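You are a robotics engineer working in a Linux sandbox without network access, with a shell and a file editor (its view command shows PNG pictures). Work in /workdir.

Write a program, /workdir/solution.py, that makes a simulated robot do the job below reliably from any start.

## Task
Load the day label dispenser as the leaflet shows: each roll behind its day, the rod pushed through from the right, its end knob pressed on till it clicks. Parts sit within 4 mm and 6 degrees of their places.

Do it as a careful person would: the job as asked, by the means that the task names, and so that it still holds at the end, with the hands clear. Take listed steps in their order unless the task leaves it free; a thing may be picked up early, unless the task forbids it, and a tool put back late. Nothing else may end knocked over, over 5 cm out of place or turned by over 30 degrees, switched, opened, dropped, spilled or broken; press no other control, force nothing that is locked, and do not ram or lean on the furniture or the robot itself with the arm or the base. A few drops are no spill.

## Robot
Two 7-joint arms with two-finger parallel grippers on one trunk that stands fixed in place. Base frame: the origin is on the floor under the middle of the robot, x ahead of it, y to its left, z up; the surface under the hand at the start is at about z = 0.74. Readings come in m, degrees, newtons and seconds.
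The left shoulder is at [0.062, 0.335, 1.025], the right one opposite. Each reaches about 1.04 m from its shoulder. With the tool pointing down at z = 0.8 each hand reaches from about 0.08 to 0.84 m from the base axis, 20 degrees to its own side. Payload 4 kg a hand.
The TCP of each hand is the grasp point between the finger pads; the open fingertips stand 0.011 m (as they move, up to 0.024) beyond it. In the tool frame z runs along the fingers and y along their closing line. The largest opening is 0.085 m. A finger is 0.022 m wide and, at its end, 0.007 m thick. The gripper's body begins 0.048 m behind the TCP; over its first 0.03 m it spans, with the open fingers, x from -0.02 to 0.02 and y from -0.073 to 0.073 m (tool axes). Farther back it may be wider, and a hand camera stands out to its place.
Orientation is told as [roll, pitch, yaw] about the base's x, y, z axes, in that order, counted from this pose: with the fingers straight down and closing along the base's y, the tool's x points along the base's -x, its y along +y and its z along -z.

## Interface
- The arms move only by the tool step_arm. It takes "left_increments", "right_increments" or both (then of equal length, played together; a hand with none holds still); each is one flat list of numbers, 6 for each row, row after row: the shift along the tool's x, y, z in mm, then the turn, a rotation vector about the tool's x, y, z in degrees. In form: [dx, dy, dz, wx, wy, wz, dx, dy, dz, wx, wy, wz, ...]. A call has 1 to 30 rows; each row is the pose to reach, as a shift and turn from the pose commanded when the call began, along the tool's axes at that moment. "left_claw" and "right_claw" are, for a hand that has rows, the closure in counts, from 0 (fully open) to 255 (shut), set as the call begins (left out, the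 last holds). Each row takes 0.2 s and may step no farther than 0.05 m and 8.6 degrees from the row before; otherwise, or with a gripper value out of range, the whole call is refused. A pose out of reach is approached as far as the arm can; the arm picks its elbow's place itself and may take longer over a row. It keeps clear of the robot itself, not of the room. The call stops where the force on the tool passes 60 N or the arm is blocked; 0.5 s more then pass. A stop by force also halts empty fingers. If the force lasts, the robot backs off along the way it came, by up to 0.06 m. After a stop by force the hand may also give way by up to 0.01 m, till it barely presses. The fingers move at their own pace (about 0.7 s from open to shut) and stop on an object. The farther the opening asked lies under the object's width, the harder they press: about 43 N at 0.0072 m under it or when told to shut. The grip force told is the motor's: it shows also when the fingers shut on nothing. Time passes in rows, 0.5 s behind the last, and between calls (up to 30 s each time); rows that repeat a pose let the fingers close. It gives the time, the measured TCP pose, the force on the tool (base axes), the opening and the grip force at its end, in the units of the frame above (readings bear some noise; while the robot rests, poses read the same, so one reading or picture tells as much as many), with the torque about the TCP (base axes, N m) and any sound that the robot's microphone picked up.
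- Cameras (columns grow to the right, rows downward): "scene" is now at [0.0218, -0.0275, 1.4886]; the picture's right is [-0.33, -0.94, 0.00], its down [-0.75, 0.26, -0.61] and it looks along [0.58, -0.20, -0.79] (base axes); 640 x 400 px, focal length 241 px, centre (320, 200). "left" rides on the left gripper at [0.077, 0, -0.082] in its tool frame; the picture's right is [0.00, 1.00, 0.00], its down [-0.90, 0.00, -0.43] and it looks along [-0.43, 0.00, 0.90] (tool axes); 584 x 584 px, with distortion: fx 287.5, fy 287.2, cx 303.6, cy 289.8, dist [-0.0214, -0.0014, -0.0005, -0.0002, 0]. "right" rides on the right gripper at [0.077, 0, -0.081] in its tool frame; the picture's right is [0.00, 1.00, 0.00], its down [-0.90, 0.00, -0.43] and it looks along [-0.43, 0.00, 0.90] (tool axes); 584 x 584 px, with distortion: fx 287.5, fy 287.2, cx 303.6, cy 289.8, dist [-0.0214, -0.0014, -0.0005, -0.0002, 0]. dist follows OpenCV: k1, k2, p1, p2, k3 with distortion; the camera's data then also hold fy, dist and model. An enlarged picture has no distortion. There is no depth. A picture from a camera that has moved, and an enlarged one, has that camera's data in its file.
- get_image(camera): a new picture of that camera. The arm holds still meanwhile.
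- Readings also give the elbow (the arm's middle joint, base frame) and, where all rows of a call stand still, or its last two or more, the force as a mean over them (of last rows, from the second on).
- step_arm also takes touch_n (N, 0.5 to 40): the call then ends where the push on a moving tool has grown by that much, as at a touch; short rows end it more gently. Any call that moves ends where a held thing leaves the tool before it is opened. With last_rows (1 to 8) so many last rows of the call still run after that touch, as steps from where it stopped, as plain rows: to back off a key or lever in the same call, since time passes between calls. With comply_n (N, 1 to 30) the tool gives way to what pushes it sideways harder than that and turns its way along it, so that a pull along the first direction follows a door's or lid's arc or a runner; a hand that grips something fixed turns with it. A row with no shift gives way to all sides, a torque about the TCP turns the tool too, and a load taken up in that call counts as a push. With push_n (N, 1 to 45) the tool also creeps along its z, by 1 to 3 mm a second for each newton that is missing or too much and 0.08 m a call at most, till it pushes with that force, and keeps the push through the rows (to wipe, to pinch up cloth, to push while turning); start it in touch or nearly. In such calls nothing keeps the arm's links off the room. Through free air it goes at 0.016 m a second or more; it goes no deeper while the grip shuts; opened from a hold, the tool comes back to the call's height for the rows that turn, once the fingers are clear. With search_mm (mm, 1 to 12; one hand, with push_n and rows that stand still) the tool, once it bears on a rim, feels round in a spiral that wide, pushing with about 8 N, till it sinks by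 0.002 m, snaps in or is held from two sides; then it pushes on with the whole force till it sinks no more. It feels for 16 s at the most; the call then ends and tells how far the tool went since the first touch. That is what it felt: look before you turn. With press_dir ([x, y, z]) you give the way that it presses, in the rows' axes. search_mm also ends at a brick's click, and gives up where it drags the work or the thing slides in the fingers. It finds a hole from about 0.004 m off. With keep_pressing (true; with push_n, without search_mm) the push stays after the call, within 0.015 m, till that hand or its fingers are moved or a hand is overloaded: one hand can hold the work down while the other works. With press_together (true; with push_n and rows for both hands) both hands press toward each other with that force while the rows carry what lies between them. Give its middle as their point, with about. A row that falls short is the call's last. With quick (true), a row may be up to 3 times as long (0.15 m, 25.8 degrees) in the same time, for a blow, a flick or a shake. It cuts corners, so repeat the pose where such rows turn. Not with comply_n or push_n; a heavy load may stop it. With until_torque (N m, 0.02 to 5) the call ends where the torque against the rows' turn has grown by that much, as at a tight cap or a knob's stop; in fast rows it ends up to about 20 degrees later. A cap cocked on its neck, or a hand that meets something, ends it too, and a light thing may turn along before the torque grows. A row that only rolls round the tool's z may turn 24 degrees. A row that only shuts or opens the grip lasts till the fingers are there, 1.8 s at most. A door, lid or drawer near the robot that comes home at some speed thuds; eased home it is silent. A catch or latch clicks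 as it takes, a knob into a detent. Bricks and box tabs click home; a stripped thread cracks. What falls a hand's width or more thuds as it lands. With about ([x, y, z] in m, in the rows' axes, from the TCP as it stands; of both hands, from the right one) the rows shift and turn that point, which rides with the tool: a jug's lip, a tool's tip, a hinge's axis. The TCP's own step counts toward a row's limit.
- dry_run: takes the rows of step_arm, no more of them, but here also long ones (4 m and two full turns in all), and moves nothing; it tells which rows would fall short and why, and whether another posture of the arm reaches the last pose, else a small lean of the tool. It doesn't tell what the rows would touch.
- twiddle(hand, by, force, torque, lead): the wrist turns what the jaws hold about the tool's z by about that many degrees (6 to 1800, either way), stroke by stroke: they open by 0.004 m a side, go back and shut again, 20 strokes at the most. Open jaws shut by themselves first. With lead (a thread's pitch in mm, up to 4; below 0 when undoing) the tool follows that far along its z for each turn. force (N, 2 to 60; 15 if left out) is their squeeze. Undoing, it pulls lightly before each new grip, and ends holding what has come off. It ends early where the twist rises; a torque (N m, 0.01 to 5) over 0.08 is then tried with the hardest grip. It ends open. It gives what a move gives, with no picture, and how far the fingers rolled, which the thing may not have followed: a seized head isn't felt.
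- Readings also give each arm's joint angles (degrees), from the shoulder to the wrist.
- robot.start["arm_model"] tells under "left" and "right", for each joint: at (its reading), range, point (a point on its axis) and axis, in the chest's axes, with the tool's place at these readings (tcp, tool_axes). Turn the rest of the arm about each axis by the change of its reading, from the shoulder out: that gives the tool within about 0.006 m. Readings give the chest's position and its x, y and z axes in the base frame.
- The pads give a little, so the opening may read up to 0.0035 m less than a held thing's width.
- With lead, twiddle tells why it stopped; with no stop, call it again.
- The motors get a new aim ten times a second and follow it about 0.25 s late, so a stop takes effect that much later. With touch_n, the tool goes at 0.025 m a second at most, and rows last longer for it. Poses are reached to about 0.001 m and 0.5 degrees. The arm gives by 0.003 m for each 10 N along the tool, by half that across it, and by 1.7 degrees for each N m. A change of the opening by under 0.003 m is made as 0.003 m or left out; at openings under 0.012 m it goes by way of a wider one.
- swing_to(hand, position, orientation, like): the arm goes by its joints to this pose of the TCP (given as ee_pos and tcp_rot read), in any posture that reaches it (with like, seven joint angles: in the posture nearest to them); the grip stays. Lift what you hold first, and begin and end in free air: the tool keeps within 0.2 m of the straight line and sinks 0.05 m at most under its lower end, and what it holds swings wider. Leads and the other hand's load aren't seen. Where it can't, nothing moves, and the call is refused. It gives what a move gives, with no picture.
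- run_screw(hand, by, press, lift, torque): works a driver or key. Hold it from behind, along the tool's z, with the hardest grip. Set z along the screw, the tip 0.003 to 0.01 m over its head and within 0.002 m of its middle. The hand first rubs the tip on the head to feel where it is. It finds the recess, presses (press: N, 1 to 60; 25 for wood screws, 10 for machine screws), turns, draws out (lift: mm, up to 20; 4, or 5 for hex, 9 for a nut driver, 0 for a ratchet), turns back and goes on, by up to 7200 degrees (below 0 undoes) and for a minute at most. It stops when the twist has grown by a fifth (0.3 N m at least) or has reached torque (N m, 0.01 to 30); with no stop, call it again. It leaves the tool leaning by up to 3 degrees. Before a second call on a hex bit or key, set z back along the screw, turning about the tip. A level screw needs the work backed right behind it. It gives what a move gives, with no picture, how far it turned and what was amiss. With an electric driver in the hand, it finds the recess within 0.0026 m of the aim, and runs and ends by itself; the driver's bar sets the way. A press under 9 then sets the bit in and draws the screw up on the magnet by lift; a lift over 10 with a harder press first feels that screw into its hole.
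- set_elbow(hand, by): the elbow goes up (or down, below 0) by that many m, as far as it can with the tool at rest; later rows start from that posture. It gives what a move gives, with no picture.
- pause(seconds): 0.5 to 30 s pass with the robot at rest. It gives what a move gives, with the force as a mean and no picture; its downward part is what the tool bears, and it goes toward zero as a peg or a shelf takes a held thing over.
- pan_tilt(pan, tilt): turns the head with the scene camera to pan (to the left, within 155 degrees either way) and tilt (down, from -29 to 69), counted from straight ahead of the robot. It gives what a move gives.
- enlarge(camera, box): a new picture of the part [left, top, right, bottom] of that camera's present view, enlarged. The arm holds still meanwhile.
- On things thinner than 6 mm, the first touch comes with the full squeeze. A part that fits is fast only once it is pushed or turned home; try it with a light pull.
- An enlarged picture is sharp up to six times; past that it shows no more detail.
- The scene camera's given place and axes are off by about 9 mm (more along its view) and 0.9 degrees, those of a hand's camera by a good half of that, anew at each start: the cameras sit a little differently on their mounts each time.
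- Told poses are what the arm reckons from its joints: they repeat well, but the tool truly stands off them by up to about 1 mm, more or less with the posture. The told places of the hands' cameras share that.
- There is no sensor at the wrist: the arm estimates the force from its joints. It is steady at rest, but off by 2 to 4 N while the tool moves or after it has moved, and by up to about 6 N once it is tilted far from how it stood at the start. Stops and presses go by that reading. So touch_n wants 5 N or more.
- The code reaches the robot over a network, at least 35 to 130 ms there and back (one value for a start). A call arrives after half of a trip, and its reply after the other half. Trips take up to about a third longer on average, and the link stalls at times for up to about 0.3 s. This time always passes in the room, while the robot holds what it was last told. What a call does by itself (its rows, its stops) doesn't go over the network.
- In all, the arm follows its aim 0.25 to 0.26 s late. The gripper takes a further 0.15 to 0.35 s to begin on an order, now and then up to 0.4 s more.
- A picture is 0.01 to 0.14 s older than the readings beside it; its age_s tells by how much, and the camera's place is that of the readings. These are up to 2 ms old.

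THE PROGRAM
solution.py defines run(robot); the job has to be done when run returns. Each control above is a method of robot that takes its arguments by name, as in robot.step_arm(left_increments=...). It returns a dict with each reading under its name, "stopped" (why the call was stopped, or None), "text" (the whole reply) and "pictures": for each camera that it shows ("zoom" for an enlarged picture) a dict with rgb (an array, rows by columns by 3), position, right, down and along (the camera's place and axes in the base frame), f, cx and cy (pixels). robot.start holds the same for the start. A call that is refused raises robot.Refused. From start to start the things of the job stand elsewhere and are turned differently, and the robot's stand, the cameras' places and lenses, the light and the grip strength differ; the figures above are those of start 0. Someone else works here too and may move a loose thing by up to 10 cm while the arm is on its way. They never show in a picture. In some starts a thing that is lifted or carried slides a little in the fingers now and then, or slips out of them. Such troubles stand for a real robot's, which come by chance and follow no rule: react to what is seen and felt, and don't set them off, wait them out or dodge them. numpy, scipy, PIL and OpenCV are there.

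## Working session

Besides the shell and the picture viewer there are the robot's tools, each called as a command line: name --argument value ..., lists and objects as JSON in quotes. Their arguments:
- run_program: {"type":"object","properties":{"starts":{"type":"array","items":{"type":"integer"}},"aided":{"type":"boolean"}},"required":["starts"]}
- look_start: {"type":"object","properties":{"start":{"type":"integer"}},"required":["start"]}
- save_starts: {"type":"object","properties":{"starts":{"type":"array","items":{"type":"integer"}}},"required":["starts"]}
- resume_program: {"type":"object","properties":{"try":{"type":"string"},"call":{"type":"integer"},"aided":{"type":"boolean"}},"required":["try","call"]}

Start 0 reads:
clock: 0.0
left_ee_pos: [0.4531, 0.0792, 1.0475]
left_tcp_rot: [0.0, 0.0, 0.1]
left_wrist_force: [0.0, 0.0, 0.0]
left_wrist_torque: [0.0, 0.0, 0.0]
left_opening: 0.0852
left_gripper_force: 0.1
left_joint angles: [18.3, 23.6, -21.8, 78.1, 8.7, 79.9, 140.0]
left_elbow: [0.2199, 0.2831, 1.4111]
right_ee_pos: [0.4998, -0.3782, 1.0014]
right_tcp_rot: [-0.1, 0.0, 0.1]
right_wrist_force: [0.0, 0.0, 0.0]
right_wrist_torque: [0.0, 0.0, 0.0]
right_opening: 0.0852
right_gripper_force: 0.1
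right_joint angles: [28.4, 25.7, 52.0, 90.9, -20.8, 73.6, -153.2]
right_elbow: [0.228, -0.2481, 1.4019]
chest position: [-0.0, 0.0001, 1.0249]
chest axes: [[1.0, 0.0, 0.0], [0.0, 1.0, 0.0], [0.0, 0.0, 1.0]]
head pan, tilt: [-19.5, 52.4]
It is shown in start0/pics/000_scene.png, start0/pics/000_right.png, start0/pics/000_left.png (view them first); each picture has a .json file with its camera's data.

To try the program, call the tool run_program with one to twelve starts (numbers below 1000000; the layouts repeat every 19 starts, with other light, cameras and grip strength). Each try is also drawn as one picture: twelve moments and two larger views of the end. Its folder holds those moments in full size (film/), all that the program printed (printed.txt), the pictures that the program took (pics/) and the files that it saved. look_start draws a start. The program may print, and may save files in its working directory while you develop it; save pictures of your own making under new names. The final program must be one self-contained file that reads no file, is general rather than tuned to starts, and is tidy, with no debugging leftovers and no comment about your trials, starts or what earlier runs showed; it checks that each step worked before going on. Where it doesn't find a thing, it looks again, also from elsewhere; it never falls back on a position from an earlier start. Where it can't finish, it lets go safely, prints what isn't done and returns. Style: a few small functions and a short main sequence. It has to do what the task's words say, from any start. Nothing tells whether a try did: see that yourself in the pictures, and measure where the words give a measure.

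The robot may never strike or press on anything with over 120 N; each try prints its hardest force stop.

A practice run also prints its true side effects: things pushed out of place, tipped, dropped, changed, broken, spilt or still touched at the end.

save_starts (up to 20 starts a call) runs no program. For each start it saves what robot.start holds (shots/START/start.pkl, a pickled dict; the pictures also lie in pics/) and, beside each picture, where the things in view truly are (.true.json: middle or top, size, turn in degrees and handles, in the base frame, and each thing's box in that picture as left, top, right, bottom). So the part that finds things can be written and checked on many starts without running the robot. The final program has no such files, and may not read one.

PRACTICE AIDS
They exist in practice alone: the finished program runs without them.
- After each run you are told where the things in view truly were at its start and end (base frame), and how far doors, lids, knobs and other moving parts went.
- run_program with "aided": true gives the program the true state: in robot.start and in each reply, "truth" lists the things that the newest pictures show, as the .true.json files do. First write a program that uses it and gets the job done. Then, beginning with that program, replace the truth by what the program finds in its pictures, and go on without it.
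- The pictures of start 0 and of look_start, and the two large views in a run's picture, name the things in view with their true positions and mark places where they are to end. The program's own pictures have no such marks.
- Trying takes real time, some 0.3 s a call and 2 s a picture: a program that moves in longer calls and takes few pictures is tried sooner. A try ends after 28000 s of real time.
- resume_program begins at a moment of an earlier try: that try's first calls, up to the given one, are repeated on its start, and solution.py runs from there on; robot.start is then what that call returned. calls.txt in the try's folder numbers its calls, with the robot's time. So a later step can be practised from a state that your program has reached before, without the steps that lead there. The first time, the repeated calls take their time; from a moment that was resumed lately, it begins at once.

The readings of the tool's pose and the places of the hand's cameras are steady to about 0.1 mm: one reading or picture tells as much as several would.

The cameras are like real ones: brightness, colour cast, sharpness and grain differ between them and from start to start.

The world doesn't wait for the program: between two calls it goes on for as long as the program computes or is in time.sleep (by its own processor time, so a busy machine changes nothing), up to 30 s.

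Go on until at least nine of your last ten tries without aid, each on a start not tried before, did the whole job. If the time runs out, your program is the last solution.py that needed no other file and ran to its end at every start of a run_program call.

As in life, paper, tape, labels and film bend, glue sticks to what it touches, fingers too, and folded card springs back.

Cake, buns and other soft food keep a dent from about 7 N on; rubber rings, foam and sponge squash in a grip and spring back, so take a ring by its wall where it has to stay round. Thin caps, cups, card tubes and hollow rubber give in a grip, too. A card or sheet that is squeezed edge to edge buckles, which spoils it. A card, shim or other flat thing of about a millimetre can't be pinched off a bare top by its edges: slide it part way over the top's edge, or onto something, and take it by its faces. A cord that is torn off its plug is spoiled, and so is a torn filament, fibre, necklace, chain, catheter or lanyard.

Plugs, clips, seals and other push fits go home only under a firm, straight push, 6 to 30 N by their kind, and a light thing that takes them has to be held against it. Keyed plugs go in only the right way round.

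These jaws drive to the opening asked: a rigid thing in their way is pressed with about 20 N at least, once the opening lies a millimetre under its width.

```bash
cd /workdir; ls -laR . | head -50; for f in start0/pics/*.json; do echo $f; cat $f; echo; done; nproc; free -g
```

```text
.:
total 16
drwxr-xr-x  4 agent agent 4096 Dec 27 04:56 .
drwxr-xr-x 22 root  root  4096 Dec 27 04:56 ..
drwxr-xr-x  2 agent agent 4096 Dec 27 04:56 pics
drwxr-xr-x  3 agent agent 4096 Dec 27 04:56 start0

./pics:
total 8
drwxr-xr-x 2 agent agent 4096 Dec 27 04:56 .
drwxr-xr-x 4 agent agent 4096 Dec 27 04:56 ..

./start0:
total 12
drwxr-xr-x 3 agent agent 4096 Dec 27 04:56 .
drwxr-xr-x 4 agent agent 4096 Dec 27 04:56 ..
drwxr-xr-x 2 agent agent 4096 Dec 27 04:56 pics

./start0/pics:
total 1236
drwxr-xr-x 2 agent agent   4096 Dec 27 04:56 .
drwxr-xr-x 3 agent agent   4096 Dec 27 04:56 ..
-rw-r--r-- 1 agent agent    276 Jan  1  1970 000_left.json
-rw-r--r-- 1 agent agent 449309 Jan  1  1970 000_left.png
-rw-r--r-- 1 agent agent    277 Jan  1  1970 000_right.json
-rw-r--r-- 1 agent agent 445232 Jan  1  1970 000_right.png
-rw-r--r-- 1 agent agent    200 Jan  1  1970 000_scene.json
-rw-r--r-- 1 agent agent 346529 Jan  1  1970 000_scene.png
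start0/pics/000_left.json
{"position": [0.3759, 0.0794, 1.1295], "right": [-0.0006, 1.0, 0.0007], "down": [0.9027, 0.0002, 0.4302], "along": [0.4302, 0.0009, -0.9027], "f": 287.5, "cx": 303.6, "cy": 289.8, "fy": 287.2, "dist": [-0.0214, -0.0014, -0.0005, -0.0002, 0], "model": "radial", "age_s": 0.026}
start0/pics/000_right.json
{"position": [0.4226, -0.3781, 1.0822], "right": [-0.0008, 1.0, 0.0001], "down": [0.9028, 0.0007, 0.4299], "along": [0.4299, 0.0005, -0.9028], "f": 287.5, "cx": 303.6, "cy": 289.8, "fy": 287.2, "dist": [-0.0214, -0.0014, -0.0005, -0.0002, 0], "model": "radial", "age_s": 0.036}
start0/pics/000_scene.json
{"position": [0.0218, -0.0275, 1.4886], "right": [-0.3335, -0.9428, 0.0], "down": [-0.7469, 0.2642, -0.6102], "along": [0.5752, -0.2035, -0.7923], "f": 240.9, "cx": 320.0, "cy": 200.0, "age_s": 0.044}
2
               total        used        free      shared  buff/cache   available
Mem:               3           0           3           0           0           3
Swap:              0           0           0
```

View /workdir/start0/pics/000_scene.png

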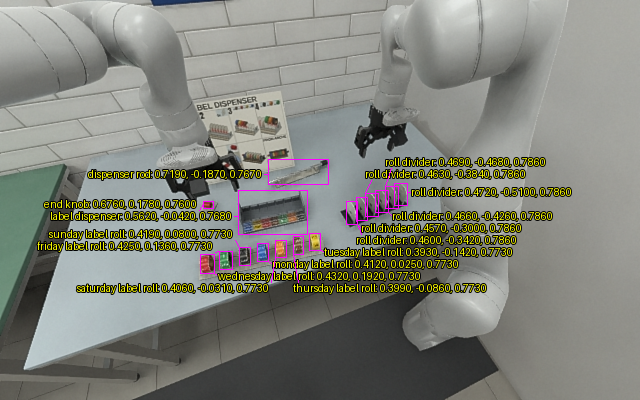

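View /workdir/start0/pics/000_right.png

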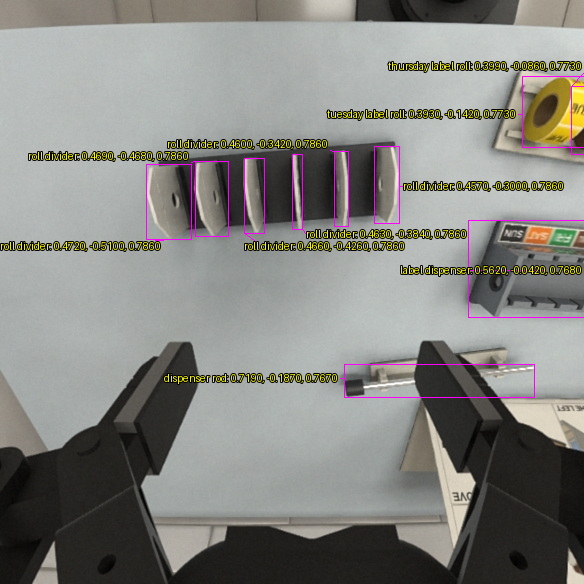

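View /workdir/start0/pics/000_left.png

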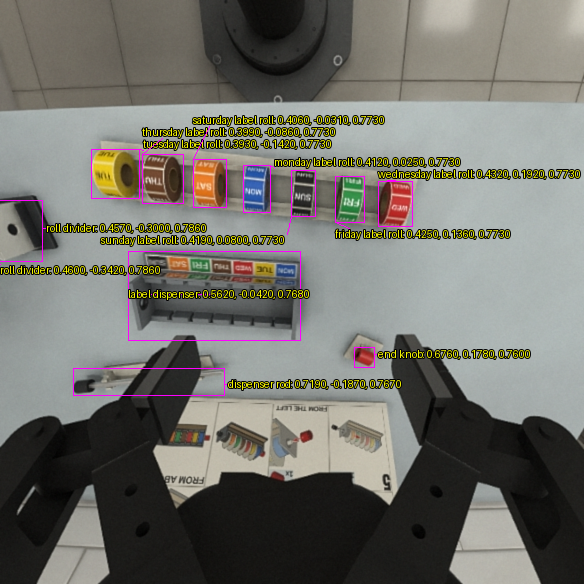

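save_starts --starts '[0,1,2,3,4,5,6,7,8,9,10,11,12,13,14,15,16,17,18]'

```text
shots/0: start.pkl, pics/000_scene.true.json, pics/000_right.true.json, pics/000_left.true.json
shots/1: start.pkl, pics/000_scene.true.json, pics/000_right.true.json, pics/000_left.true.json
shots/2: start.pkl, pics/000_scene.true.json, pics/000_right.true.json, pics/000_left.true.json
shots/3: start.pkl, pics/000_scene.true.json, pics/000_right.true.json, pics/000_left.true.json
shots/4: start.pkl, pics/000_scene.true.json, pics/000_right.true.json, pics/000_left.true.json
shots/5: start.pkl, pics/000_scene.true.json, pics/000_right.true.json, pics/000_left.true.json
shots/6: start.pkl, pics/000_scene.true.json, pics/000_right.true.json, pics/000_left.true.json
shots/7: start.pkl, pics/000_scene.true.json, pics/000_right.true.json, pics/000_left.true.json
shots/8: start.pkl, pics/000_scene.true.json, pics/000_right.true.json, pics/000_left.true.json
shots/9: start.pkl, pics/000_scene.true.json, pics/000_right.true.json, pics/000_left.true.json
shots/10: start.pkl, pics/000_scene.true.json, pics/000_right.true.json, pics/000_left.true.json
shots/11: start.pkl, pics/000_scene.true.json, pics/000_right.true.json, pics/000_left.true.json
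shots/12: start.pkl, pics/000_scene.true.json, pics/000_right.true.json, pics/000_left.true.json
shots/13: start.pkl, pics/000_scene.true.json, pics/000_right.true.json, pics/000_left.true.json
shots/14: start.pkl, pics/000_scene.true.json, pics/000_right.true.json, pics/000_left.true.json
shots/15: start.pkl, pics/000_scene.true.json, pics/000_right.true.json, pics/000_left.true.json
shots/16: start.pkl, pics/000_scene.true.json, pics/000_right.true.json, pics/000_left.true.json
shots/17: start.pkl, pics/000_scene.true.json, pics/000_right.true.json, pics/000_left.true.json
shots/18: start.pkl, pics/000_scene.true.json, pics/000_right.true.json, pics/000_left.true.json
```

```bash
cd /workdir; ls -R shots | head -40; for f in shots/0/pics/*.true.json; do echo $f; cat $f; echo; done; python -c "
import pickle
d=pickle.load(open('shots/0/start.pkl','rb'))
for k,v in d.items():
    if k!='pictures': print(k, v)
for k,v in d['pictures'].items(): print(k, {a:(b if a!='rgb' else b.shape) for a,b in v.items()})
"; python -V; pip list 2>/dev/null
```

```text
shots:
0
1
10
11
12
13
14
15
16
17
18
2
3
4
5
6
7
8
9

shots/0:
pics
start.pkl

shots/0/pics:
000_left.json
000_left.png
000_left.true.json
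000_right.json
000_right.png
000_right.true.json
000_scene.json
000_scene.png
000_scene.true.json

shots/1:
pics
start.pkl

shots/0/pics/000_left.true.json
{"time_s": 0.0, "things": [{"name": "label dispenser", "centre": [0.562, -0.042, 0.768], "size": [0.226, 0.109, 0.056], "yaw": -94.0, "tilt": 0, "foot_top_z": [0.74, 0.796], "box": [128, 251, 300, 340]}, {"name": "roll divider", "centre": [0.457, -0.3, 0.786], "size": [0.003, 0.065, 0.076], "yaw": -86.0, "tilt": 0, "foot_top_z": [0.748, 0.824], "box": [-13, 200, 42, 261]}, {"name": "roll divider", "centre": [0.46, -0.342, 0.786], "size": [0.003, 0.065, 0.076], "yaw": -86.0, "tilt": 0, "foot_top_z": [0.748, 0.824], "box": [-13, 204, -6, 259]}, {"name": "roll divider", "centre": [0.463, -0.384, 0.786], "size": [0.003, 0.065, 0.076], "yaw": -86.0, "tilt": 0, "foot_top_z": [0.748, 0.824]}, {"name": "roll divider", "centre": [0.466, -0.426, 0.786], "size": [0.003, 0.065, 0.076], "yaw": -86.0, "tilt": 0, "foot_top_z": [0.748, 0.824]}, {"name": "roll divider", "centre": [0.469, -0.468, 0.786], "size": [0.003, 0.065, 0.076], "yaw": -86.0, "tilt": 0, "foot_top_z": [0.748, 0.824]}, {"name": "roll divider", "centre": [0.472, -0.51, 0.786], "size": [0.003, 0.065, 0.076], "yaw": -86.0, "tilt": 0, "foot_top_z": [0.748, 0.824]}, {"name": "monday label roll", "centre": [0.412, 0.025, 0.773], "size": [0.051, 0.051, 0.024], "yaw": -88.0, "tilt": 90, "foot_top_z": [0.748, 0.799], "box": [243, 165, 270, 212]}, {"name": "tuesday label roll", "centre": [0.393, -0.142, 0.773], "size": [0.051, 0.051, 0.024], "yaw": -88.0, "tilt": 90, "foot_top_z": [0.748, 0.799], "box": [91, 149, 139, 198]}, {"name": "wednesday label roll", "centre": [0.432, 0.192, 0.773], "size": [0.051, 0.051, 0.024], "yaw": -88.0, "tilt": 90, "foot_top_z": [0.748, 0.799],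 "box": [378, 181, 412, 226]}, {"name": "thursday label roll", "centre": [0.399, -0.086, 0.773], "size": [0.051, 0.051, 0.024], "yaw": -88.0, "tilt": 90, "foot_top_z": [0.748, 0.799], "box": [142, 154, 183, 203]}, {"name": "friday label roll", "centre": [0.425, 0.136, 0.773], "size": [0.051, 0.051, 0.024], "yaw": -88.0, "tilt": 90, "foot_top_z": [0.748, 0.799], "box": [335, 176, 364, 222]}, {"name": "saturday label roll", "centre": [0.406, -0.031, 0.773], "size": [0.051, 0.051, 0.024], "yaw": -88.0, "tilt": 90, "foot_top_z": [0.748, 0.799], "box": [193, 159, 226, 207]}, {"name": "sunday label roll", "centre": [0.419, 0.08, 0.773], "size": [0.051, 0.051, 0.024], "yaw": -88.0, "tilt": 90, "foot_top_z": [0.748, 0.799], "box": [291, 170, 315, 216]}, {"name": "dispenser rod", "centre": [0.719, -0.187, 0.767], "size": [0.023, 0.023, 0.266], "yaw": -172.0, "tilt": 90, "foot_top_z": [0.755, 0.779], "box": [73, 368, 224, 395]}, {"name": "end knob", "centre": [0.676, 0.178, 0.76], "size": [0.024, 0.024, 0.026], "yaw": -26.0, "tilt": 90, "foot_top_z": [0.746, 0.773], "box": [354, 347, 374, 367]}]}
shots/0/pics/000_right.true.json
{"time_s": 0.0, "things": [{"name": "label dispenser", "centre": [0.562, -0.042, 0.768], "size": [0.226, 0.109, 0.056], "yaw": -94.0, "tilt": 0, "foot_top_z": [0.74, 0.796], "box": [468, 220, 620, 317]}, {"name": "roll divider", "centre": [0.457, -0.3, 0.786], "size": [0.003, 0.065, 0.076], "yaw": -86.0, "tilt": 0, "foot_top_z": [0.748, 0.824], "box": [374, 146, 399, 223]}, {"name": "roll divider", "centre": [0.46, -0.342, 0.786], "size": [0.003, 0.065, 0.076], "yaw": -86.0, "tilt": 0, "foot_top_z": [0.748, 0.824], "box": [334, 151, 348, 226]}, {"name": "roll divider", "centre": [0.463, -0.384, 0.786], "size": [0.003, 0.065, 0.076], "yaw": -86.0, "tilt": 0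, "foot_top_z": [0.748, 0.824], "box": [292, 154, 302, 229]}, {"name": "roll divider", "centre": [0.466, -0.426, 0.786], "size": [0.003, 0.065, 0.076], "yaw": -86.0, "tilt": 0, "foot_top_z": [0.748, 0.824], "box": [244, 158, 264, 233]}, {"name": "roll divider", "centre": [0.469, -0.468, 0.786], "size": [0.003, 0.065, 0.076], "yaw": -86.0, "tilt": 0, "foot_top_z": [0.748, 0.824], "box": [195, 161, 228, 236]}, {"name": "roll divider", "centre": [0.472, -0.51, 0.786], "size": [0.003, 0.065, 0.076], "yaw": -86.0, "tilt": 0, "foot_top_z": [0.748, 0.824], "box": [146, 164, 191, 239]}, {"name": "monday label roll", "centre": [0.412, 0.025, 0.773], "size": [0.051, 0.051, 0.024], "yaw": -88.0, "tilt": 90, "foot_top_z": [0.748, 0.799]}, {"name": "tuesday label roll", "centre": [0.393, -0.142, 0.773], "size": [0.051, 0.051, 0.024], "yaw": -88.0, "tilt": 90, "foot_top_z": [0.748, 0.799], "box": [522, 76, 598, 147]}, {"name": "wednesday label roll", "centre": [0.432, 0.192, 0.773], "size": [0.051, 0.051, 0.024], "yaw": -88.0, "tilt": 90, "foot_top_z": [0.748, 0.799]}, {"name": "thursday label roll", "centre": [0.399, -0.086, 0.773], "size": [0.051, 0.051, 0.024], "yaw": -88.0, "tilt": 90, "foot_top_z": [0.748, 0.799], "box": [571, 86, 618, 154]}, {"name": "friday label roll", "centre": [0.425, 0.136, 0.773], "size": [0.051, 0.051, 0.024], "yaw": -88.0, "tilt": 90, "foot_top_z": [0.748, 0.799]}, {"name": "saturday label roll", "centre": [0.406, -0.031, 0.773], "size": [0.051, 0.051, 0.024], "yaw": -88.0, "tilt": 90, "foot_top_z": [0.748, 0.799]}, {"name": "sunday label roll", "centre": [0.419, 0.08, 0.773], "size": [0.051, 0.051, 0.024], "yaw": -88.0, "tilt": 90, "foot_top_z": [0.748, 0.799]}, {"name": "dispenser rod", "centre": [0.719, -0.187, 0.767], "size": [0.023, 0.023, 0.266], "yaw":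 -172.0, "tilt": 90, "foot_top_z": [0.755, 0.779], "box": [344, 364, 534, 397]}, {"name": "end knob", "centre": [0.676, 0.178, 0.76], "size": [0.024, 0.024, 0.026], "yaw": -26.0, "tilt": 90, "foot_top_z": [0.746, 0.773]}]}
shots/0/pics/000_scene.true.json
{"time_s": 0.0, "things": [{"name": "label dispenser", "centre": [0.562, -0.042, 0.768], "size": [0.226, 0.109, 0.056], "yaw": -94.0, "tilt": 0, "foot_top_z": [0.74, 0.796], "box": [238, 190, 307, 234]}, {"name": "roll divider", "centre": [0.457, -0.3, 0.786], "size": [0.003, 0.065, 0.076], "yaw": -86.0, "tilt": 0, "foot_top_z": [0.748, 0.824], "box": [346, 201, 357, 224]}, {"name": "roll divider", "centre": [0.46, -0.342, 0.786], "size": [0.003, 0.065, 0.076], "yaw": -86.0, "tilt": 0, "foot_top_z": [0.748, 0.824], "box": [356, 197, 367, 220]}, {"name": "roll divider", "centre": [0.463, -0.384, 0.786], "size": [0.003, 0.065, 0.076], "yaw": -86.0, "tilt": 0, "foot_top_z": [0.748, 0.824], "box": [365, 193, 378, 216]}, {"name": "roll divider", "centre": [0.466, -0.426, 0.786], "size": [0.003, 0.065, 0.076], "yaw": -86.0, "tilt": 0, "foot_top_z": [0.748, 0.824], "box": [375, 190, 388, 212]}, {"name": "roll divider", "centre": [0.469, -0.468, 0.786], "size": [0.003, 0.065, 0.076], "yaw": -86.0, "tilt": 0, "foot_top_z": [0.748, 0.824], "box": [385, 186, 398, 208]}, {"name": "roll divider", "centre": [0.472, -0.51, 0.786], "size": [0.003, 0.065, 0.076], "yaw": -86.0, "tilt": 0, "foot_top_z": [0.748, 0.824], "box": [394, 183, 407, 205]}, {"name": "monday label roll", "centre": [0.412, 0.025, 0.773], "size": [0.051, 0.051, 0.024], "yaw": -88.0, "tilt": 90, "foot_top_z": [0.748, 0.799], "box": [257, 243, 268, 261]}, {"name": "tuesday label roll", "centre": [0.393, -0.142, 0.773], "size": [0.051, 0.051, 0.024], "yaw": -88.0, "tilt":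 90, "foot_top_z": [0.748, 0.799], "box": [309, 233, 320, 250]}, {"name": "wednesday label roll", "centre": [0.432, 0.192, 0.773], "size": [0.051, 0.051, 0.024], "yaw": -88.0, "tilt": 90, "foot_top_z": [0.748, 0.799], "box": [200, 254, 214, 273]}, {"name": "thursday label roll", "centre": [0.399, -0.086, 0.773], "size": [0.051, 0.051, 0.024], "yaw": -88.0, "tilt": 90, "foot_top_z": [0.748, 0.799], "box": [293, 236, 303, 254]}, {"name": "friday label roll", "centre": [0.425, 0.136, 0.773], "size": [0.051, 0.051, 0.024], "yaw": -88.0, "tilt": 90, "foot_top_z": [0.748, 0.799], "box": [219, 251, 232, 269]}, {"name": "saturday label roll", "centre": [0.406, -0.031, 0.773], "size": [0.051, 0.051, 0.024], "yaw": -88.0, "tilt": 90, "foot_top_z": [0.748, 0.799], "box": [275, 240, 286, 257]}, {"name": "sunday label roll", "centre": [0.419, 0.08, 0.773], "size": [0.051, 0.051, 0.024], "yaw": -88.0, "tilt": 90, "foot_top_z": [0.748, 0.799], "box": [239, 247, 250, 265]}, {"name": "dispenser rod", "centre": [0.719, -0.187, 0.767], "size": [0.023, 0.023, 0.266], "yaw": -172.0, "tilt": 90, "foot_top_z": [0.755, 0.779], "box": [268, 159, 328, 184]}, {"name": "end knob", "centre": [0.676, 0.178, 0.76], "size": [0.024, 0.024, 0.026], "yaw": -26.0, "tilt": 90, "foot_top_z": [0.746, 0.773], "box": [203, 201, 213, 208]}]}
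stopped None
text clock: 0.0
left_ee_pos: [0.4531, 0.0792, 1.0475]
left_tcp_rot: [0.0, 0.0, 0.1]
left_wrist_force: [0.0, 0.0, 0.0]
left_wrist_torque: [0.0, 0.0, 0.0]
left_opening: 0.0852
left_gripper_force: 0.1
left_joint angles: [18.3, 23.6, -21.8, 78.1, 8.7, 79.9, 140.0]
left_elbow: [0.2199, 0.2831, 1.4111]
right_ee_pos: [0.4998, -0.3782, 1.0014]
right_tcp_rot: [-0.1, 0.0, 0.1]
right_wrist_force: [0.0, 0.0, 0.0]
right_wrist_torque: [0.0, 0.0, 0.0]
right_opening: 0.0852
right_gripper_force: 0.1
right_joint angles: [28.4, 25.7, 52.0, 90.9, -20.8, 73.6, -153.2]
right_elbow: [0.228, -0.2481, 1.4019]
chest position: [-0.0, 0.0001, 1.0249]
chest axes: [[1.0, 0.0, 0.0], [0.0, 1.0, 0.0], [0.0, 0.0, 1.0]]
head pan, tilt: [-19.5, 52.4]
clock 0.0
left_ee_pos [0.4531, 0.0792, 1.0475]
left_tcp_rot [0.0, 0.0, 0.1]
left_wrist_force [0.0, 0.0, 0.0]
left_wrist_torque [0.0, 0.0, 0.0]
left_opening 0.0852
left_gripper_force 0.1
left_joint angles [18.3, 23.6, -21.8, 78.1, 8.7, 79.9, 140.0]
left_elbow [0.2199, 0.2831, 1.4111]
right_ee_pos [0.4998, -0.3782, 1.0014]
right_tcp_rot [-0.1, 0.0, 0.1]
right_wrist_force [0.0, 0.0, 0.0]
right_wrist_torque [0.0, 0.0, 0.0]
right_opening 0.0852
right_gripper_force 0.1
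right_joint angles [28.4, 25.7, 52.0, 90.9, -20.8, 73.6, -153.2]
right_elbow [0.228, -0.2481, 1.4019]
chest position [-0.0, 0.0001, 1.0249]
chest axes [[1.0, 0.0, 0.0], [0.0, 1.0, 0.0], [0.0, 0.0, 1.0]]
head pan, tilt [-19.5, 52.4]
arm_model {'left': {'at': [18.28, 23.64, -21.81, 78.1, 8.67, 79.9, 140.0], 'range': [[-175.0, 175.0], [-126.0, 126.0], [-175.0, 175.0], [2.0, 145.0], [-175.0, 175.0], [-117.0, 117.0], [-175.0, 175.0]], 'point': [[0.06, 0.33, -0.1284], [0.0617, 0.3351, 0.0], [0.1438, 0.3147, 0.1927], [0.22, 0.2833, 0.3864], [0.3734, 0.1466, 0.3508], [0.4532, 0.0795, 0.3322], [0.453, 0.0793, 0.1648]], 'axis': [[0.0, 0.0, -1.0], [0.3136, 0.9495, 0.0], [0.3807, -0.1258, 0.9161], [0.6143, 0.7749, -0.1489], [0.7548, -0.6321, -0.1753], [0.642, 0.7667, -0.0006], [-0.0003, -0.0005, -1.0]], 'slides': [False, False, False, False, False, False, False], 'tcp': [0.453, 0.0792, 0.0227], 'tool_axes': [[-1.0, -0.001, 0.0003], [-0.001, 1.0, -0.0005], [-0.0003, -0.0005, -1.0]]}, 'right': {'at': [28.41, 25.72, 51.95, 90.93, -20.82, 73.6, -153.19], 'range': [[-175.0, 175.0], [-126.0, 126.0], [-175.0, 175.0], [2.0, 145.0], [-175.0, 175.0], [-117.0, 117.0], [-175.0, 175.0]], 'point': [[0.06, -0.33, -0.1284], [0.0626, -0.3347, 0.0], [0.1459, -0.2969, 0.1895], [0.2283, -0.2479, 0.3769], [0.409, -0.3322, 0.3159], [0.4998, -0.3778, 0.2861], [0.4999, -0.3778, 0.1186]], 'axis': [[0.0, 0.0, 1.0], [-0.4757, 0.8796, 0.0], [-0.3817, -0.2065, -0.9009], [0.3308, 0.8796, -0.3418], [-0.8567, 0.4318, 0.282], [0.4499, 0.8931, -0.0008], [0.0001, 0.0009, 1.0]], 'slides': [False, False, False, False, False, False, False], 'tcp': [0.4999, -0.378, -0.0234], 'tool_axes': [[-1.0, -0.0012, 0.0001], [-0.0012, 1.0, -0.0009], [-0.0001, -0.0009, -1.0]]}}
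scene {'position': array([ 0.0218, -0.0275,  1.4886]), 'right': array([-0.3335, -0.9428,  0.    ]), 'down': array([-0.7469,  0.2642, -0.6102]), 'along': array([ 0.5752, -0.2035, -0.7923]), 'f': 240.9, 'cx': 320.0, 'cy': 200.0, 'age_s': 0.044, 'rgb': (400, 640, 3)}
right {'position': array([ 0.4226, -0.3781,  1.0822]), 'right': array([-8.e-04,  1.e+00,  1.e-04]), 'down': array([9.028e-01, 7.000e-04, 4.299e-01]), 'along': array([ 4.299e-01,  5.000e-04, -9.028e-01]), 'f': 287.5, 'cx': 303.6, 'cy': 289.8, 'fy': 287.2, 'dist': array([-0.0214, -0.0014, -0.0005, -0.0002,  0.    ]), 'model': 'radial', 'age_s': 0.036, 'rgb': (584, 584, 3)}
left {'position': array([0.3759, 0.0794, 1.1295]), 'right': array([-6.e-04,  1.e+00,  7.e-04]), 'down': array([9.027e-01, 2.000e-04, 4.302e-01]), 'along': array([ 4.302e-01,  9.000e-04, -9.027e-01]), 'f': 287.5, 'cx': 303.6, 'cy': 289.8, 'fy': 287.2, 'dist': array([-0.0214, -0.0014, -0.0005, -0.0002,  0.    ]), 'model': 'radial', 'age_s': 0.026, 'rgb': (584, 584, 3)}
Python 3.13.15
```

```bash
cd /workdir; cat > tab.py <<'E'
import json,pickle,numpy as np
from PIL import Image
for s in range(19):
    T={}
    for c in ['scene','left','right']:
        for t in json.load(open(f'shots/{s}/pics/000_{c}.true.json'))['things']:
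            T[(t['name'],tuple(t['centre']))]=t
    d=pickle.load(open(f'shots/{s}/start.pkl','rb'))
    print('---',s,d['left_ee_pos'],d['left_tcp_rot'],d['right_ee_pos'],d['right_tcp_rot'],d['head pan, tilt'], d['chest position'])
    dv=[t for t in T.values() if t['name']=='roll divider']
    rl=sorted([t for t in T.values() if 'label roll' in t['name']],key=lambda t:-t['centre'][1])
    print('  div',len(dv),dv[0]['centre'],dv[-1]['centre'],[t['yaw'] for t in dv],dv[0]['size'])
    print('  rolls',[t['name'][:3] for t in rl],rl[0]['centre'],rl[-1]['centre'],[t['yaw'] for t in rl],rl[0]['size'])
    for t in T.values():
        if t['name']!='roll divider' and 'label roll' not in t['name']: print('  ',t['name'],t['centre'],t['size'],t['yaw'],t['tilt'],t['foot_top_z'])
ims=[Image.open(f'shots/{s}/pics/000_scene.png') for s in range(19)]
for k in range(0,19,6):
    W=Image.new('RGB',(1920,800))
    for i,im in enumerate(ims[k:k+6]): W.paste(im,(640*(i%3),400*(i//3)))
    W.save(f'/tmp/scenes{k//6}.png')
E
python tab.py; python -c "import cv2,scipy,numpy;print(cv2.__version__,scipy.__version__,numpy.__version__)"
```

```text
--- 0 [0.4531, 0.0792, 1.0475] [0.0, 0.0, 0.1] [0.4998, -0.3782, 1.0014] [-0.1, 0.0, 0.1] [-19.5, 52.4] [-0.0, 0.0001, 1.0249]
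  div 6 [0.457, -0.3, 0.786] [0.472, -0.51, 0.786] [-86.0, -86.0, -86.0, -86.0, -86.0, -86.0] [0.003, 0.065, 0.076]
  rolls ['wed', 'fri', 'sun', 'mon', 'sat', 'thu', 'tue'] [0.432, 0.192, 0.773] [0.393, -0.142, 0.773] [-88.0, -88.0, -88.0, -88.0, -88.0, -88.0, -88.0] [0.051, 0.051, 0.024]
   label dispenser [0.562, -0.042, 0.768] [0.226, 0.109, 0.056] -94.0 0 [0.74, 0.796]
   dispenser rod [0.719, -0.187, 0.767] [0.023, 0.023, 0.266] -172.0 90 [0.755, 0.779]
   end knob [0.676, 0.178, 0.76] [0.024, 0.024, 0.026] -26.0 90 [0.746, 0.773]
--- 1 [0.4937, 0.2263, 1.0191] [-0.1, 0.2, 0.2] [0.4453, -0.1151, 1.0683] [0.0, 0.0, 0.0] [0.6, 50.7] [0.0001, -0.0002, 1.0247]
  div 6 [0.6, -0.152, 0.786] [0.571, -0.36, 0.786] [-98.0, -98.0, -98.0, -98.0, -98.0, -98.0] [0.003, 0.065, 0.076]
  rolls ['wed', 'fri', 'sun', 'mon', 'sat', 'thu', 'tue'] [0.516, 0.275, 0.773] [0.511, -0.061, 0.773] [-89.0, -88.0, -89.0, -88.0, -88.0, -89.0, -88.0] [0.051, 0.051, 0.024]
   label dispenser [0.65, 0.094, 0.768] [0.226, 0.109, 0.056] -101.0 0 [0.74, 0.796]
   dispenser rod [0.724, -0.183, 0.767] [0.023, 0.023, 0.266] -158.0 90 [0.755, 0.779]
   end knob [0.728, 0.311, 0.76] [0.024, 0.024, 0.026] -26.0 90 [0.746, 0.773]
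--- 2 [0.4773, 0.26, 1.0338] [0.0, 0.0, 0.0] [0.4499, -0.0956, 1.0843] [0.0, -0.1, 0.0] [-2.8, 52.0] [-0.0, -0.0001, 1.0247]
  div 6 [0.534, -0.094, 0.786] [0.506, -0.302, 0.786] [-97.0, -97.0, -97.0, -97.0, -97.0, -97.0] [0.003, 0.065, 0.076]
  rolls ['wed', 'fri', 'sun', 'mon', 'sat', 'thu', 'tue'] [0.468, 0.327, 0.773] [0.459, -0.009, 0.773] [-89.0, -87.0, -89.0, -87.0, -87.0, -89.0, -89.0] [0.051, 0.051, 0.024]
   label dispenser [0.608, 0.096, 0.768] [0.226, 0.109, 0.056] -93.0 0 [0.74, 0.796]
   dispenser rod [0.729, -0.228, 0.767] [0.023, 0.023, 0.266] 178.0 90 [0.755, 0.779]
   end knob [0.754, 0.254, 0.76] [0.024, 0.024, 0.026] -6.0 90 [0.746, 0.773]
--- 3 [0.4197, 0.1868, 1.0714] [0.0, 0.0, 0.1] [0.4912, -0.2332, 1.0488] [0.0, -0.1, 0.0] [-10.0, 55.6] [-0.0, -0.0002, 1.0247]
  div 6 [0.515, -0.191, 0.786] [0.494, -0.4, 0.786] [-96.0, -96.0, -96.0, -96.0, -96.0, -96.0] [0.003, 0.065, 0.076]
  rolls ['wed', 'fri', 'sun', 'mon', 'sat', 'thu', 'tue'] [0.394, 0.236, 0.773] [0.444, -0.096, 0.773] [-86.0, -86.0, -86.0, -86.0, -86.0, -86.0, -86.0] [0.051, 0.051, 0.024]
   label dispenser [0.61, 0.026, 0.768] [0.226, 0.109, 0.056] -92.0 0 [0.74, 0.796]
   dispenser rod [0.638, -0.277, 0.767] [0.023, 0.023, 0.266] -171.0 90 [0.755, 0.779]
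   end knob [0.537, 0.19, 0.76] [0.024, 0.024, 0.026] -10.0 90 [0.746, 0.773]
--- 4 [0.519, 0.1605, 1.0235] [0.0, 0.0, 0.0] [0.4626, -0.2854, 1.0578] [0.0, -0.1, 0.0] [-4.8, 51.6] [0.0001, -0.0001, 1.0251]
  div 6 [0.602, -0.265, 0.786] [0.671, -0.463, 0.786] [-71.0, -71.0, -71.0, -71.0, -71.0, -71.0] [0.003, 0.065, 0.076]
  rolls ['wed', 'fri', 'sun', 'mon', 'sat', 'thu', 'tue'] [0.489, 0.191, 0.773] [0.491, -0.145, 0.773] [-89.0, -88.0, -89.0, -88.0, -88.0, -89.0, -88.0] [0.051, 0.051, 0.024]
   label dispenser [0.649, -0.075, 0.768] [0.226, 0.109, 0.056] -95.0 0 [0.74, 0.796]
   dispenser rod [0.784, -0.349, 0.767] [0.023, 0.023, 0.266] -170.0 90 [0.755, 0.779]
   end knob [0.617, 0.224, 0.76] [0.024, 0.024, 0.026] -27.0 90 [0.746, 0.773]
--- 5 [0.4422, 0.3166, 1.0869] [0.0, -0.1, 0.0] [0.3734, -0.0445, 1.0465] [-0.1, -0.2, 0.0] [-0.4, 56.0] [-0.0, -0.0, 1.0247]
  div 6 [0.511, -0.097, 0.786] [0.478, -0.304, 0.786] [-99.0, -99.0, -99.0, -99.0, -99.0, -99.0] [0.003, 0.065, 0.076]
  rolls ['wed', 'fri', 'sun', 'mon', 'sat', 'thu', 'tue'] [0.397, 0.401, 0.773] [0.436, 0.067, 0.773] [0.0, 0.0, 0.0, 0.0, 0.0, 0.0, 0.0] [0.051, 0.051, 0.024]
   label dispenser [0.589, 0.196, 0.768] [0.226, 0.109, 0.056] -87.0 0 [0.74, 0.796]
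   dispenser rod [0.637, -0.154, 0.767] [0.023, 0.023, 0.266] 162.0 90 [0.755, 0.779]
   end knob [0.563, 0.364, 0.76] [0.024, 0.024, 0.026] -35.0 90 [0.746, 0.773]
--- 6 [0.4623, 0.2857, 1.076] [0.1, -0.1, 0.1] [0.5379, -0.0779, 1.0031] [0.0, 0.0, 0.0] [4.4, 60.5] [-0.0001, -0.0001, 1.0248]
  div 6 [0.421, -0.147, 0.786] [0.521, -0.332, 0.786] [-62.0, -62.0, -62.0, -62.0, -62.0, -62.0] [0.003, 0.065, 0.076]
  rolls ['wed', 'fri', 'sun', 'mon', 'sat', 'thu', 'tue'] [0.42, 0.421, 0.773] [0.389, 0.086, 0.773] [0.0, 0.0, 0.0, 0.0, 0.0, 0.0, 0.0] [0.051, 0.051, 0.024]
   label dispenser [0.544, 0.115, 0.768] [0.226, 0.109, 0.056] -98.0 0 [0.74, 0.796]
   dispenser rod [0.694, -0.117, 0.767] [0.023, 0.023, 0.266] -171.0 90 [0.755, 0.779]
   end knob [0.564, 0.305, 0.76] [0.024, 0.024, 0.026] 3.0 90 [0.746, 0.773]
--- 7 [0.4503, 0.3045, 1.0484] [0.0, 0.0, 0.1] [0.3744, -0.0363, 1.0863] [0.0, 0.0, 0.0] [8.4, 51.7] [0.0001, -0.0, 1.0246]
  div 6 [0.577, -0.075, 0.786] [0.618, -0.281, 0.786] [-79.0, -79.0, -79.0, -79.0, -79.0, -79.0] [0.003, 0.065, 0.076]
  rolls ['wed', 'fri', 'sun', 'mon', 'sat', 'thu', 'tue'] [0.448, 0.46, 0.773] [0.444, 0.124, 0.773] [-89.0, -88.0, -89.0, -88.0, -88.0, -89.0, -88.0] [0.051, 0.051, 0.024]
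   label dispenser [0.615, 0.196, 0.768] [0.226, 0.109, 0.056] -111.0 0 [0.74, 0.796]
   dispenser rod [0.769, -0.062, 0.767] [0.023, 0.023, 0.266] 176.0 90 [0.755, 0.779]
   end knob [0.638, 0.447, 0.76] [0.024, 0.024, 0.026] -36.0 90 [0.746, 0.773]
--- 8 [0.5189, 0.1607, 1.0062] [0.0, 0.0, 0.0] [0.4263, -0.1717, 1.0675] [0.0, 0.0, 0.1] [-5.3, 49.7] [0.0002, 0.0, 1.0248]
  div 6 [0.544, -0.28, 0.786] [0.65, -0.461, 0.786] [-60.0, -60.0, -60.0, -60.0, -60.0, -60.0] [0.003, 0.065, 0.076]
  rolls ['wed', 'fri', 'sun', 'mon', 'sat', 'thu', 'tue'] [0.544, 0.263, 0.773] [0.523, -0.072, 0.773] [-88.0, -86.0, -90.0, -86.0, -86.0, -88.0, -86.0] [0.051, 0.051, 0.024]
   label dispenser [0.714, -0.016, 0.768] [0.226, 0.109, 0.056] -82.0 0 [0.74, 0.796]
   dispenser rod [0.751, -0.361, 0.767] [0.023, 0.023, 0.266] 173.0 90 [0.755, 0.779]
   end knob [0.799, 0.205, 0.76] [0.024, 0.024, 0.026] 17.0 90 [0.746, 0.773]
--- 9 [0.4356, 0.3256, 1.0891] [-0.3, 0.0, 0.1] [0.3743, -0.0367, 1.0292] [-0.1, -0.2, 0.0] [13.0, 55.1] [0.0001, -0.0001, 1.0248]
  div 6 [0.525, 0.0, 0.786] [0.489, -0.206, 0.786] [-100.0, -100.0, -100.0, -100.0, -100.0, -100.0] [0.003, 0.065, 0.076]
  rolls ['wed', 'fri', 'sun', 'mon', 'sat', 'thu', 'tue'] [0.408, 0.435, 0.773] [0.399, 0.099, 0.773] [0.0, 0.0, 0.0, 0.0, 0.0, 0.0, 0.0] [0.051, 0.051, 0.024]
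   label dispenser [0.536, 0.175, 0.768] [0.226, 0.109, 0.056] -95.0 0 [0.74, 0.796]
   dispenser rod [0.669, -0.048, 0.767] [0.023, 0.023, 0.266] 174.0 90 [0.755, 0.779]
   end knob [0.589, 0.398, 0.76] [0.024, 0.024, 0.026] -2.0 90 [0.746, 0.773]
--- 10 [0.4855, 0.2443, 1.0759] [0.0, 0.0, 0.0] [0.4193, -0.1882, 1.0798] [0.1, -0.1, 0.0] [-6.4, 54.5] [-0.0, -0.0001, 1.0247]
  div 6 [0.603, -0.193, 0.786] [0.589, -0.403, 0.786] [-94.0, -94.0, -94.0, -94.0, -94.0, -94.0] [0.003, 0.065, 0.076]
  rolls ['wed', 'fri', 'sun', 'mon', 'sat', 'thu', 'tue'] [0.426, 0.307, 0.773] [0.479, -0.024, 0.773] [-86.0, -86.0, -86.0, -86.0, -86.0, -86.0, -86.0] [0.051, 0.051, 0.024]
   label dispenser [0.605, 0.03, 0.768] [0.226, 0.109, 0.056] -88.0 0 [0.74, 0.796]
   dispenser rod [0.69, -0.316, 0.767] [0.023, 0.023, 0.266] 180.0 90 [0.755, 0.779]
   end knob [0.571, 0.254, 0.76] [0.024, 0.024, 0.026] -26.0 90 [0.746, 0.773]
--- 11 [0.4952, 0.3854, 1.0269] [0.2, 0.0, 0.0] [0.4516, -0.0871, 1.0689] [0.0, 0.0, 0.0] [1.4, 54.4] [0.0001, 0.0002, 1.0249]
  div 6 [0.561, -0.079, 0.786] [0.468, -0.268, 0.786] [-116.0, -116.0, -116.0, -116.0, -116.0, -116.0] [0.003, 0.065, 0.076]
  rolls ['wed', 'fri', 'sun', 'mon', 'sat', 'thu', 'tue'] [0.431, 0.383, 0.773] [0.425, 0.047, 0.773] [0.0, 0.0, 0.0, 0.0, 0.0, 0.0, 0.0] [0.051, 0.051, 0.024]
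   label dispenser [0.592, 0.182, 0.768] [0.226, 0.109, 0.056] -100.0 0 [0.74, 0.796]
   dispenser rod [0.694, -0.127, 0.767] [0.023, 0.023, 0.266] -170.0 90 [0.755, 0.779]
   end knob [0.685, 0.414, 0.76] [0.024, 0.024, 0.026] 3.0 90 [0.746, 0.773]
--- 12 [0.4674, 0.2773, 1.0798] [0.0, 0.0, 0.1] [0.52, -0.1576, 0.983] [0.0, 0.0, 0.0] [2.5, 49.1] [0.0001, -0.0001, 1.0249]
  div 6 [0.629, -0.068, 0.786] [0.679, -0.272, 0.786] [-76.0, -76.0, -76.0, -76.0, -76.0, -76.0] [0.003, 0.065, 0.076]
  rolls ['wed', 'fri', 'sun', 'mon', 'sat', 'thu', 'tue'] [0.554, 0.395, 0.773] [0.562, 0.059, 0.773] [-89.0, -88.0, -89.0, -88.0, -88.0, -89.0, -88.0] [0.051, 0.051, 0.024]
   label dispenser [0.73, 0.103, 0.768] [0.226, 0.109, 0.056] -85.0 0 [0.74, 0.796]
   dispenser rod [0.856, -0.035, 0.767] [0.023, 0.023, 0.266] -170.0 90 [0.755, 0.779]
   end knob [0.851, 0.27, 0.76] [0.024, 0.024, 0.026] -26.0 90 [0.746, 0.773]
--- 13 [0.4775, 0.2594, 1.0747] [0.0, -0.1, 0.0] [0.5147, -0.1736, 0.986] [0.0, 0.0, 0.1] [1.7, 56.5] [-0.0001, 0.0001, 1.0248]
  div 6 [0.507, -0.105, 0.786] [0.498, -0.315, 0.786] [-92.0, -92.0, -92.0, -92.0, -92.0, -92.0] [0.003, 0.065, 0.076]
  rolls ['wed', 'fri', 'sun', 'mon', 'sat', 'thu', 'tue'] [0.382, 0.372, 0.773] [0.417, 0.038, 0.773] [-86.0, -86.0, -86.0, -86.0, -86.0, -86.0, -86.0] [0.051, 0.051, 0.024]
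   label dispenser [0.57, 0.064, 0.768] [0.226, 0.109, 0.056] -84.0 0 [0.74, 0.796]
   dispenser rod [0.614, -0.224, 0.767] [0.023, 0.023, 0.266] -167.0 90 [0.755, 0.779]
   end knob [0.509, 0.321, 0.76] [0.024, 0.024, 0.026] 12.0 90 [0.746, 0.773]
--- 14 [0.4847, 0.2455, 1.0189] [0.0, 0.0, -0.1] [0.5067, -0.1969, 1.0079] [0.0, 0.0, 0.0] [6.6, 52.9] [-0.0, -0.0001, 1.0248]
  div 6 [0.503, -0.115, 0.786] [0.493, -0.324, 0.786] [-93.0, -93.0, -93.0, -93.0, -93.0, -93.0] [0.003, 0.065, 0.076]
  rolls ['wed', 'fri', 'sun', 'mon', 'sat', 'thu', 'tue'] [0.493, 0.384, 0.773] [0.515, 0.049, 0.773] [-90.0, -89.0, -90.0, -89.0, -89.0, -90.0, -89.0] [0.051, 0.051, 0.024]
   label dispenser [0.683, 0.002, 0.768] [0.226, 0.109, 0.056] -93.0 0 [0.74, 0.796]
   dispenser rod [0.723, -0.268, 0.767] [0.023, 0.023, 0.266] 176.0 90 [0.755, 0.779]
   end knob [0.767, 0.171, 0.76] [0.024, 0.024, 0.026] 19.0 90 [0.746, 0.773]
--- 15 [0.5136, 0.3585, 1.0761] [-0.2, -0.2, 0.2] [0.5151, -0.1724, 1.0322] [0.0, 0.0, 0.0] [2.6, 51.6] [0.0002, 0.0001, 1.0249]
  div 6 [0.537, -0.113, 0.786] [0.641, -0.295, 0.786] [-60.0, -60.0, -60.0, -60.0, -60.0, -60.0] [0.003, 0.065, 0.076]
  rolls ['wed', 'fri', 'sun', 'mon', 'sat', 'thu', 'tue'] [0.504, 0.384, 0.773] [0.49, 0.048, 0.773] [0.0, 0.0, 0.0, 0.0, 0.0, 0.0, 0.0] [0.051, 0.051, 0.024]
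   label dispenser [0.63, 0.131, 0.768] [0.226, 0.109, 0.056] -97.0 0 [0.74, 0.796]
   dispenser rod [0.733, -0.162, 0.767] [0.023, 0.023, 0.266] -174.0 90 [0.755, 0.779]
   end knob [0.653, 0.303, 0.76] [0.024, 0.024, 0.026] -20.0 90 [0.746, 0.773]
--- 16 [0.4828, 0.3219, 1.0795] [0.0, 0.0, 0.1] [0.4551, -0.0618, 1.0036] [0.0, -0.2, 0.4] [9.3, 54.4] [0.0001, 0.0001, 1.0247]
  div 6 [0.426, -0.046, 0.786] [0.436, -0.256, 0.786] [-87.0, -87.0, -87.0, -87.0, -87.0, -87.0] [0.003, 0.065, 0.076]
  rolls ['wed', 'fri', 'sun', 'mon', 'sat', 'thu', 'tue'] [0.485, 0.388, 0.773] [0.515, 0.053, 0.773] [-88.0, -88.0, -88.0, -88.0, -88.0, -88.0, -88.0] [0.051, 0.051, 0.024]
   label dispenser [0.668, 0.119, 0.768] [0.226, 0.109, 0.056] -65.0 0 [0.74, 0.796]
   dispenser rod [0.693, -0.201, 0.767] [0.023, 0.023, 0.266] 165.0 90 [0.755, 0.779]
   end knob [0.698, 0.349, 0.76] [0.024, 0.024, 0.026] -32.0 90 [0.746, 0.773]
--- 17 [0.466, 0.2795, 1.0731] [0.0, 0.0, 0.0] [0.523, -0.1465, 0.9995] [0.1, 0.0, 0.1] [-8.0, 61.1] [-0.0002, 0.0, 1.0248]
  div 6 [0.4, -0.195, 0.786] [0.407, -0.405, 0.786] [-88.0, -88.0, -88.0, -88.0, -88.0, -88.0] [0.003, 0.065, 0.076]
  rolls ['wed', 'fri', 'sun', 'mon', 'sat', 'thu', 'tue'] [0.34, 0.366, 0.773] [0.358, 0.031, 0.773] [-89.0, -88.0, -90.0, -88.0, -88.0, -89.0, -88.0] [0.051, 0.051, 0.024]
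   label dispenser [0.5, 0.069, 0.768] [0.226, 0.109, 0.056] -90.0 0 [0.74, 0.796]
   dispenser rod [0.516, -0.272, 0.767] [0.023, 0.023, 0.266] -164.0 90 [0.755, 0.779]
   end knob [0.667, 0.21, 0.76] [0.024, 0.024, 0.026] -34.0 90 [0.746, 0.773]
--- 18 [0.4978, 0.2181, 1.0068] [0.0, 0.0, 0.0] [0.4272, -0.1709, 1.0798] [0.0, 0.1, -0.1] [-7.4, 53.5] [0.0001, -0.0, 1.0248]
  div 6 [0.537, -0.199, 0.786] [0.529, -0.409, 0.786] [-92.0, -92.0, -92.0, -92.0, -92.0, -92.0] [0.003, 0.065, 0.076]
  rolls ['wed', 'fri', 'sun', 'mon', 'sat', 'thu', 'tue'] [0.431, 0.315, 0.773] [0.461, -0.02, 0.773] [-86.0, -86.0, -86.0, -86.0, -86.0, -86.0, -86.0] [0.051, 0.051, 0.024]
   label dispenser [0.615, -0.024, 0.768] [0.226, 0.109, 0.056] 96.0 0 [0.74, 0.796]
   dispenser rod [0.757, -0.285, 0.767] [0.023, 0.023, 0.266] 170.0 90 [0.755, 0.779]
   end knob [0.747, 0.258, 0.76] [0.024, 0.024, 0.026] -30.0 90 [0.746, 0.773]
4.12.0 1.16.1 2.3.5
```

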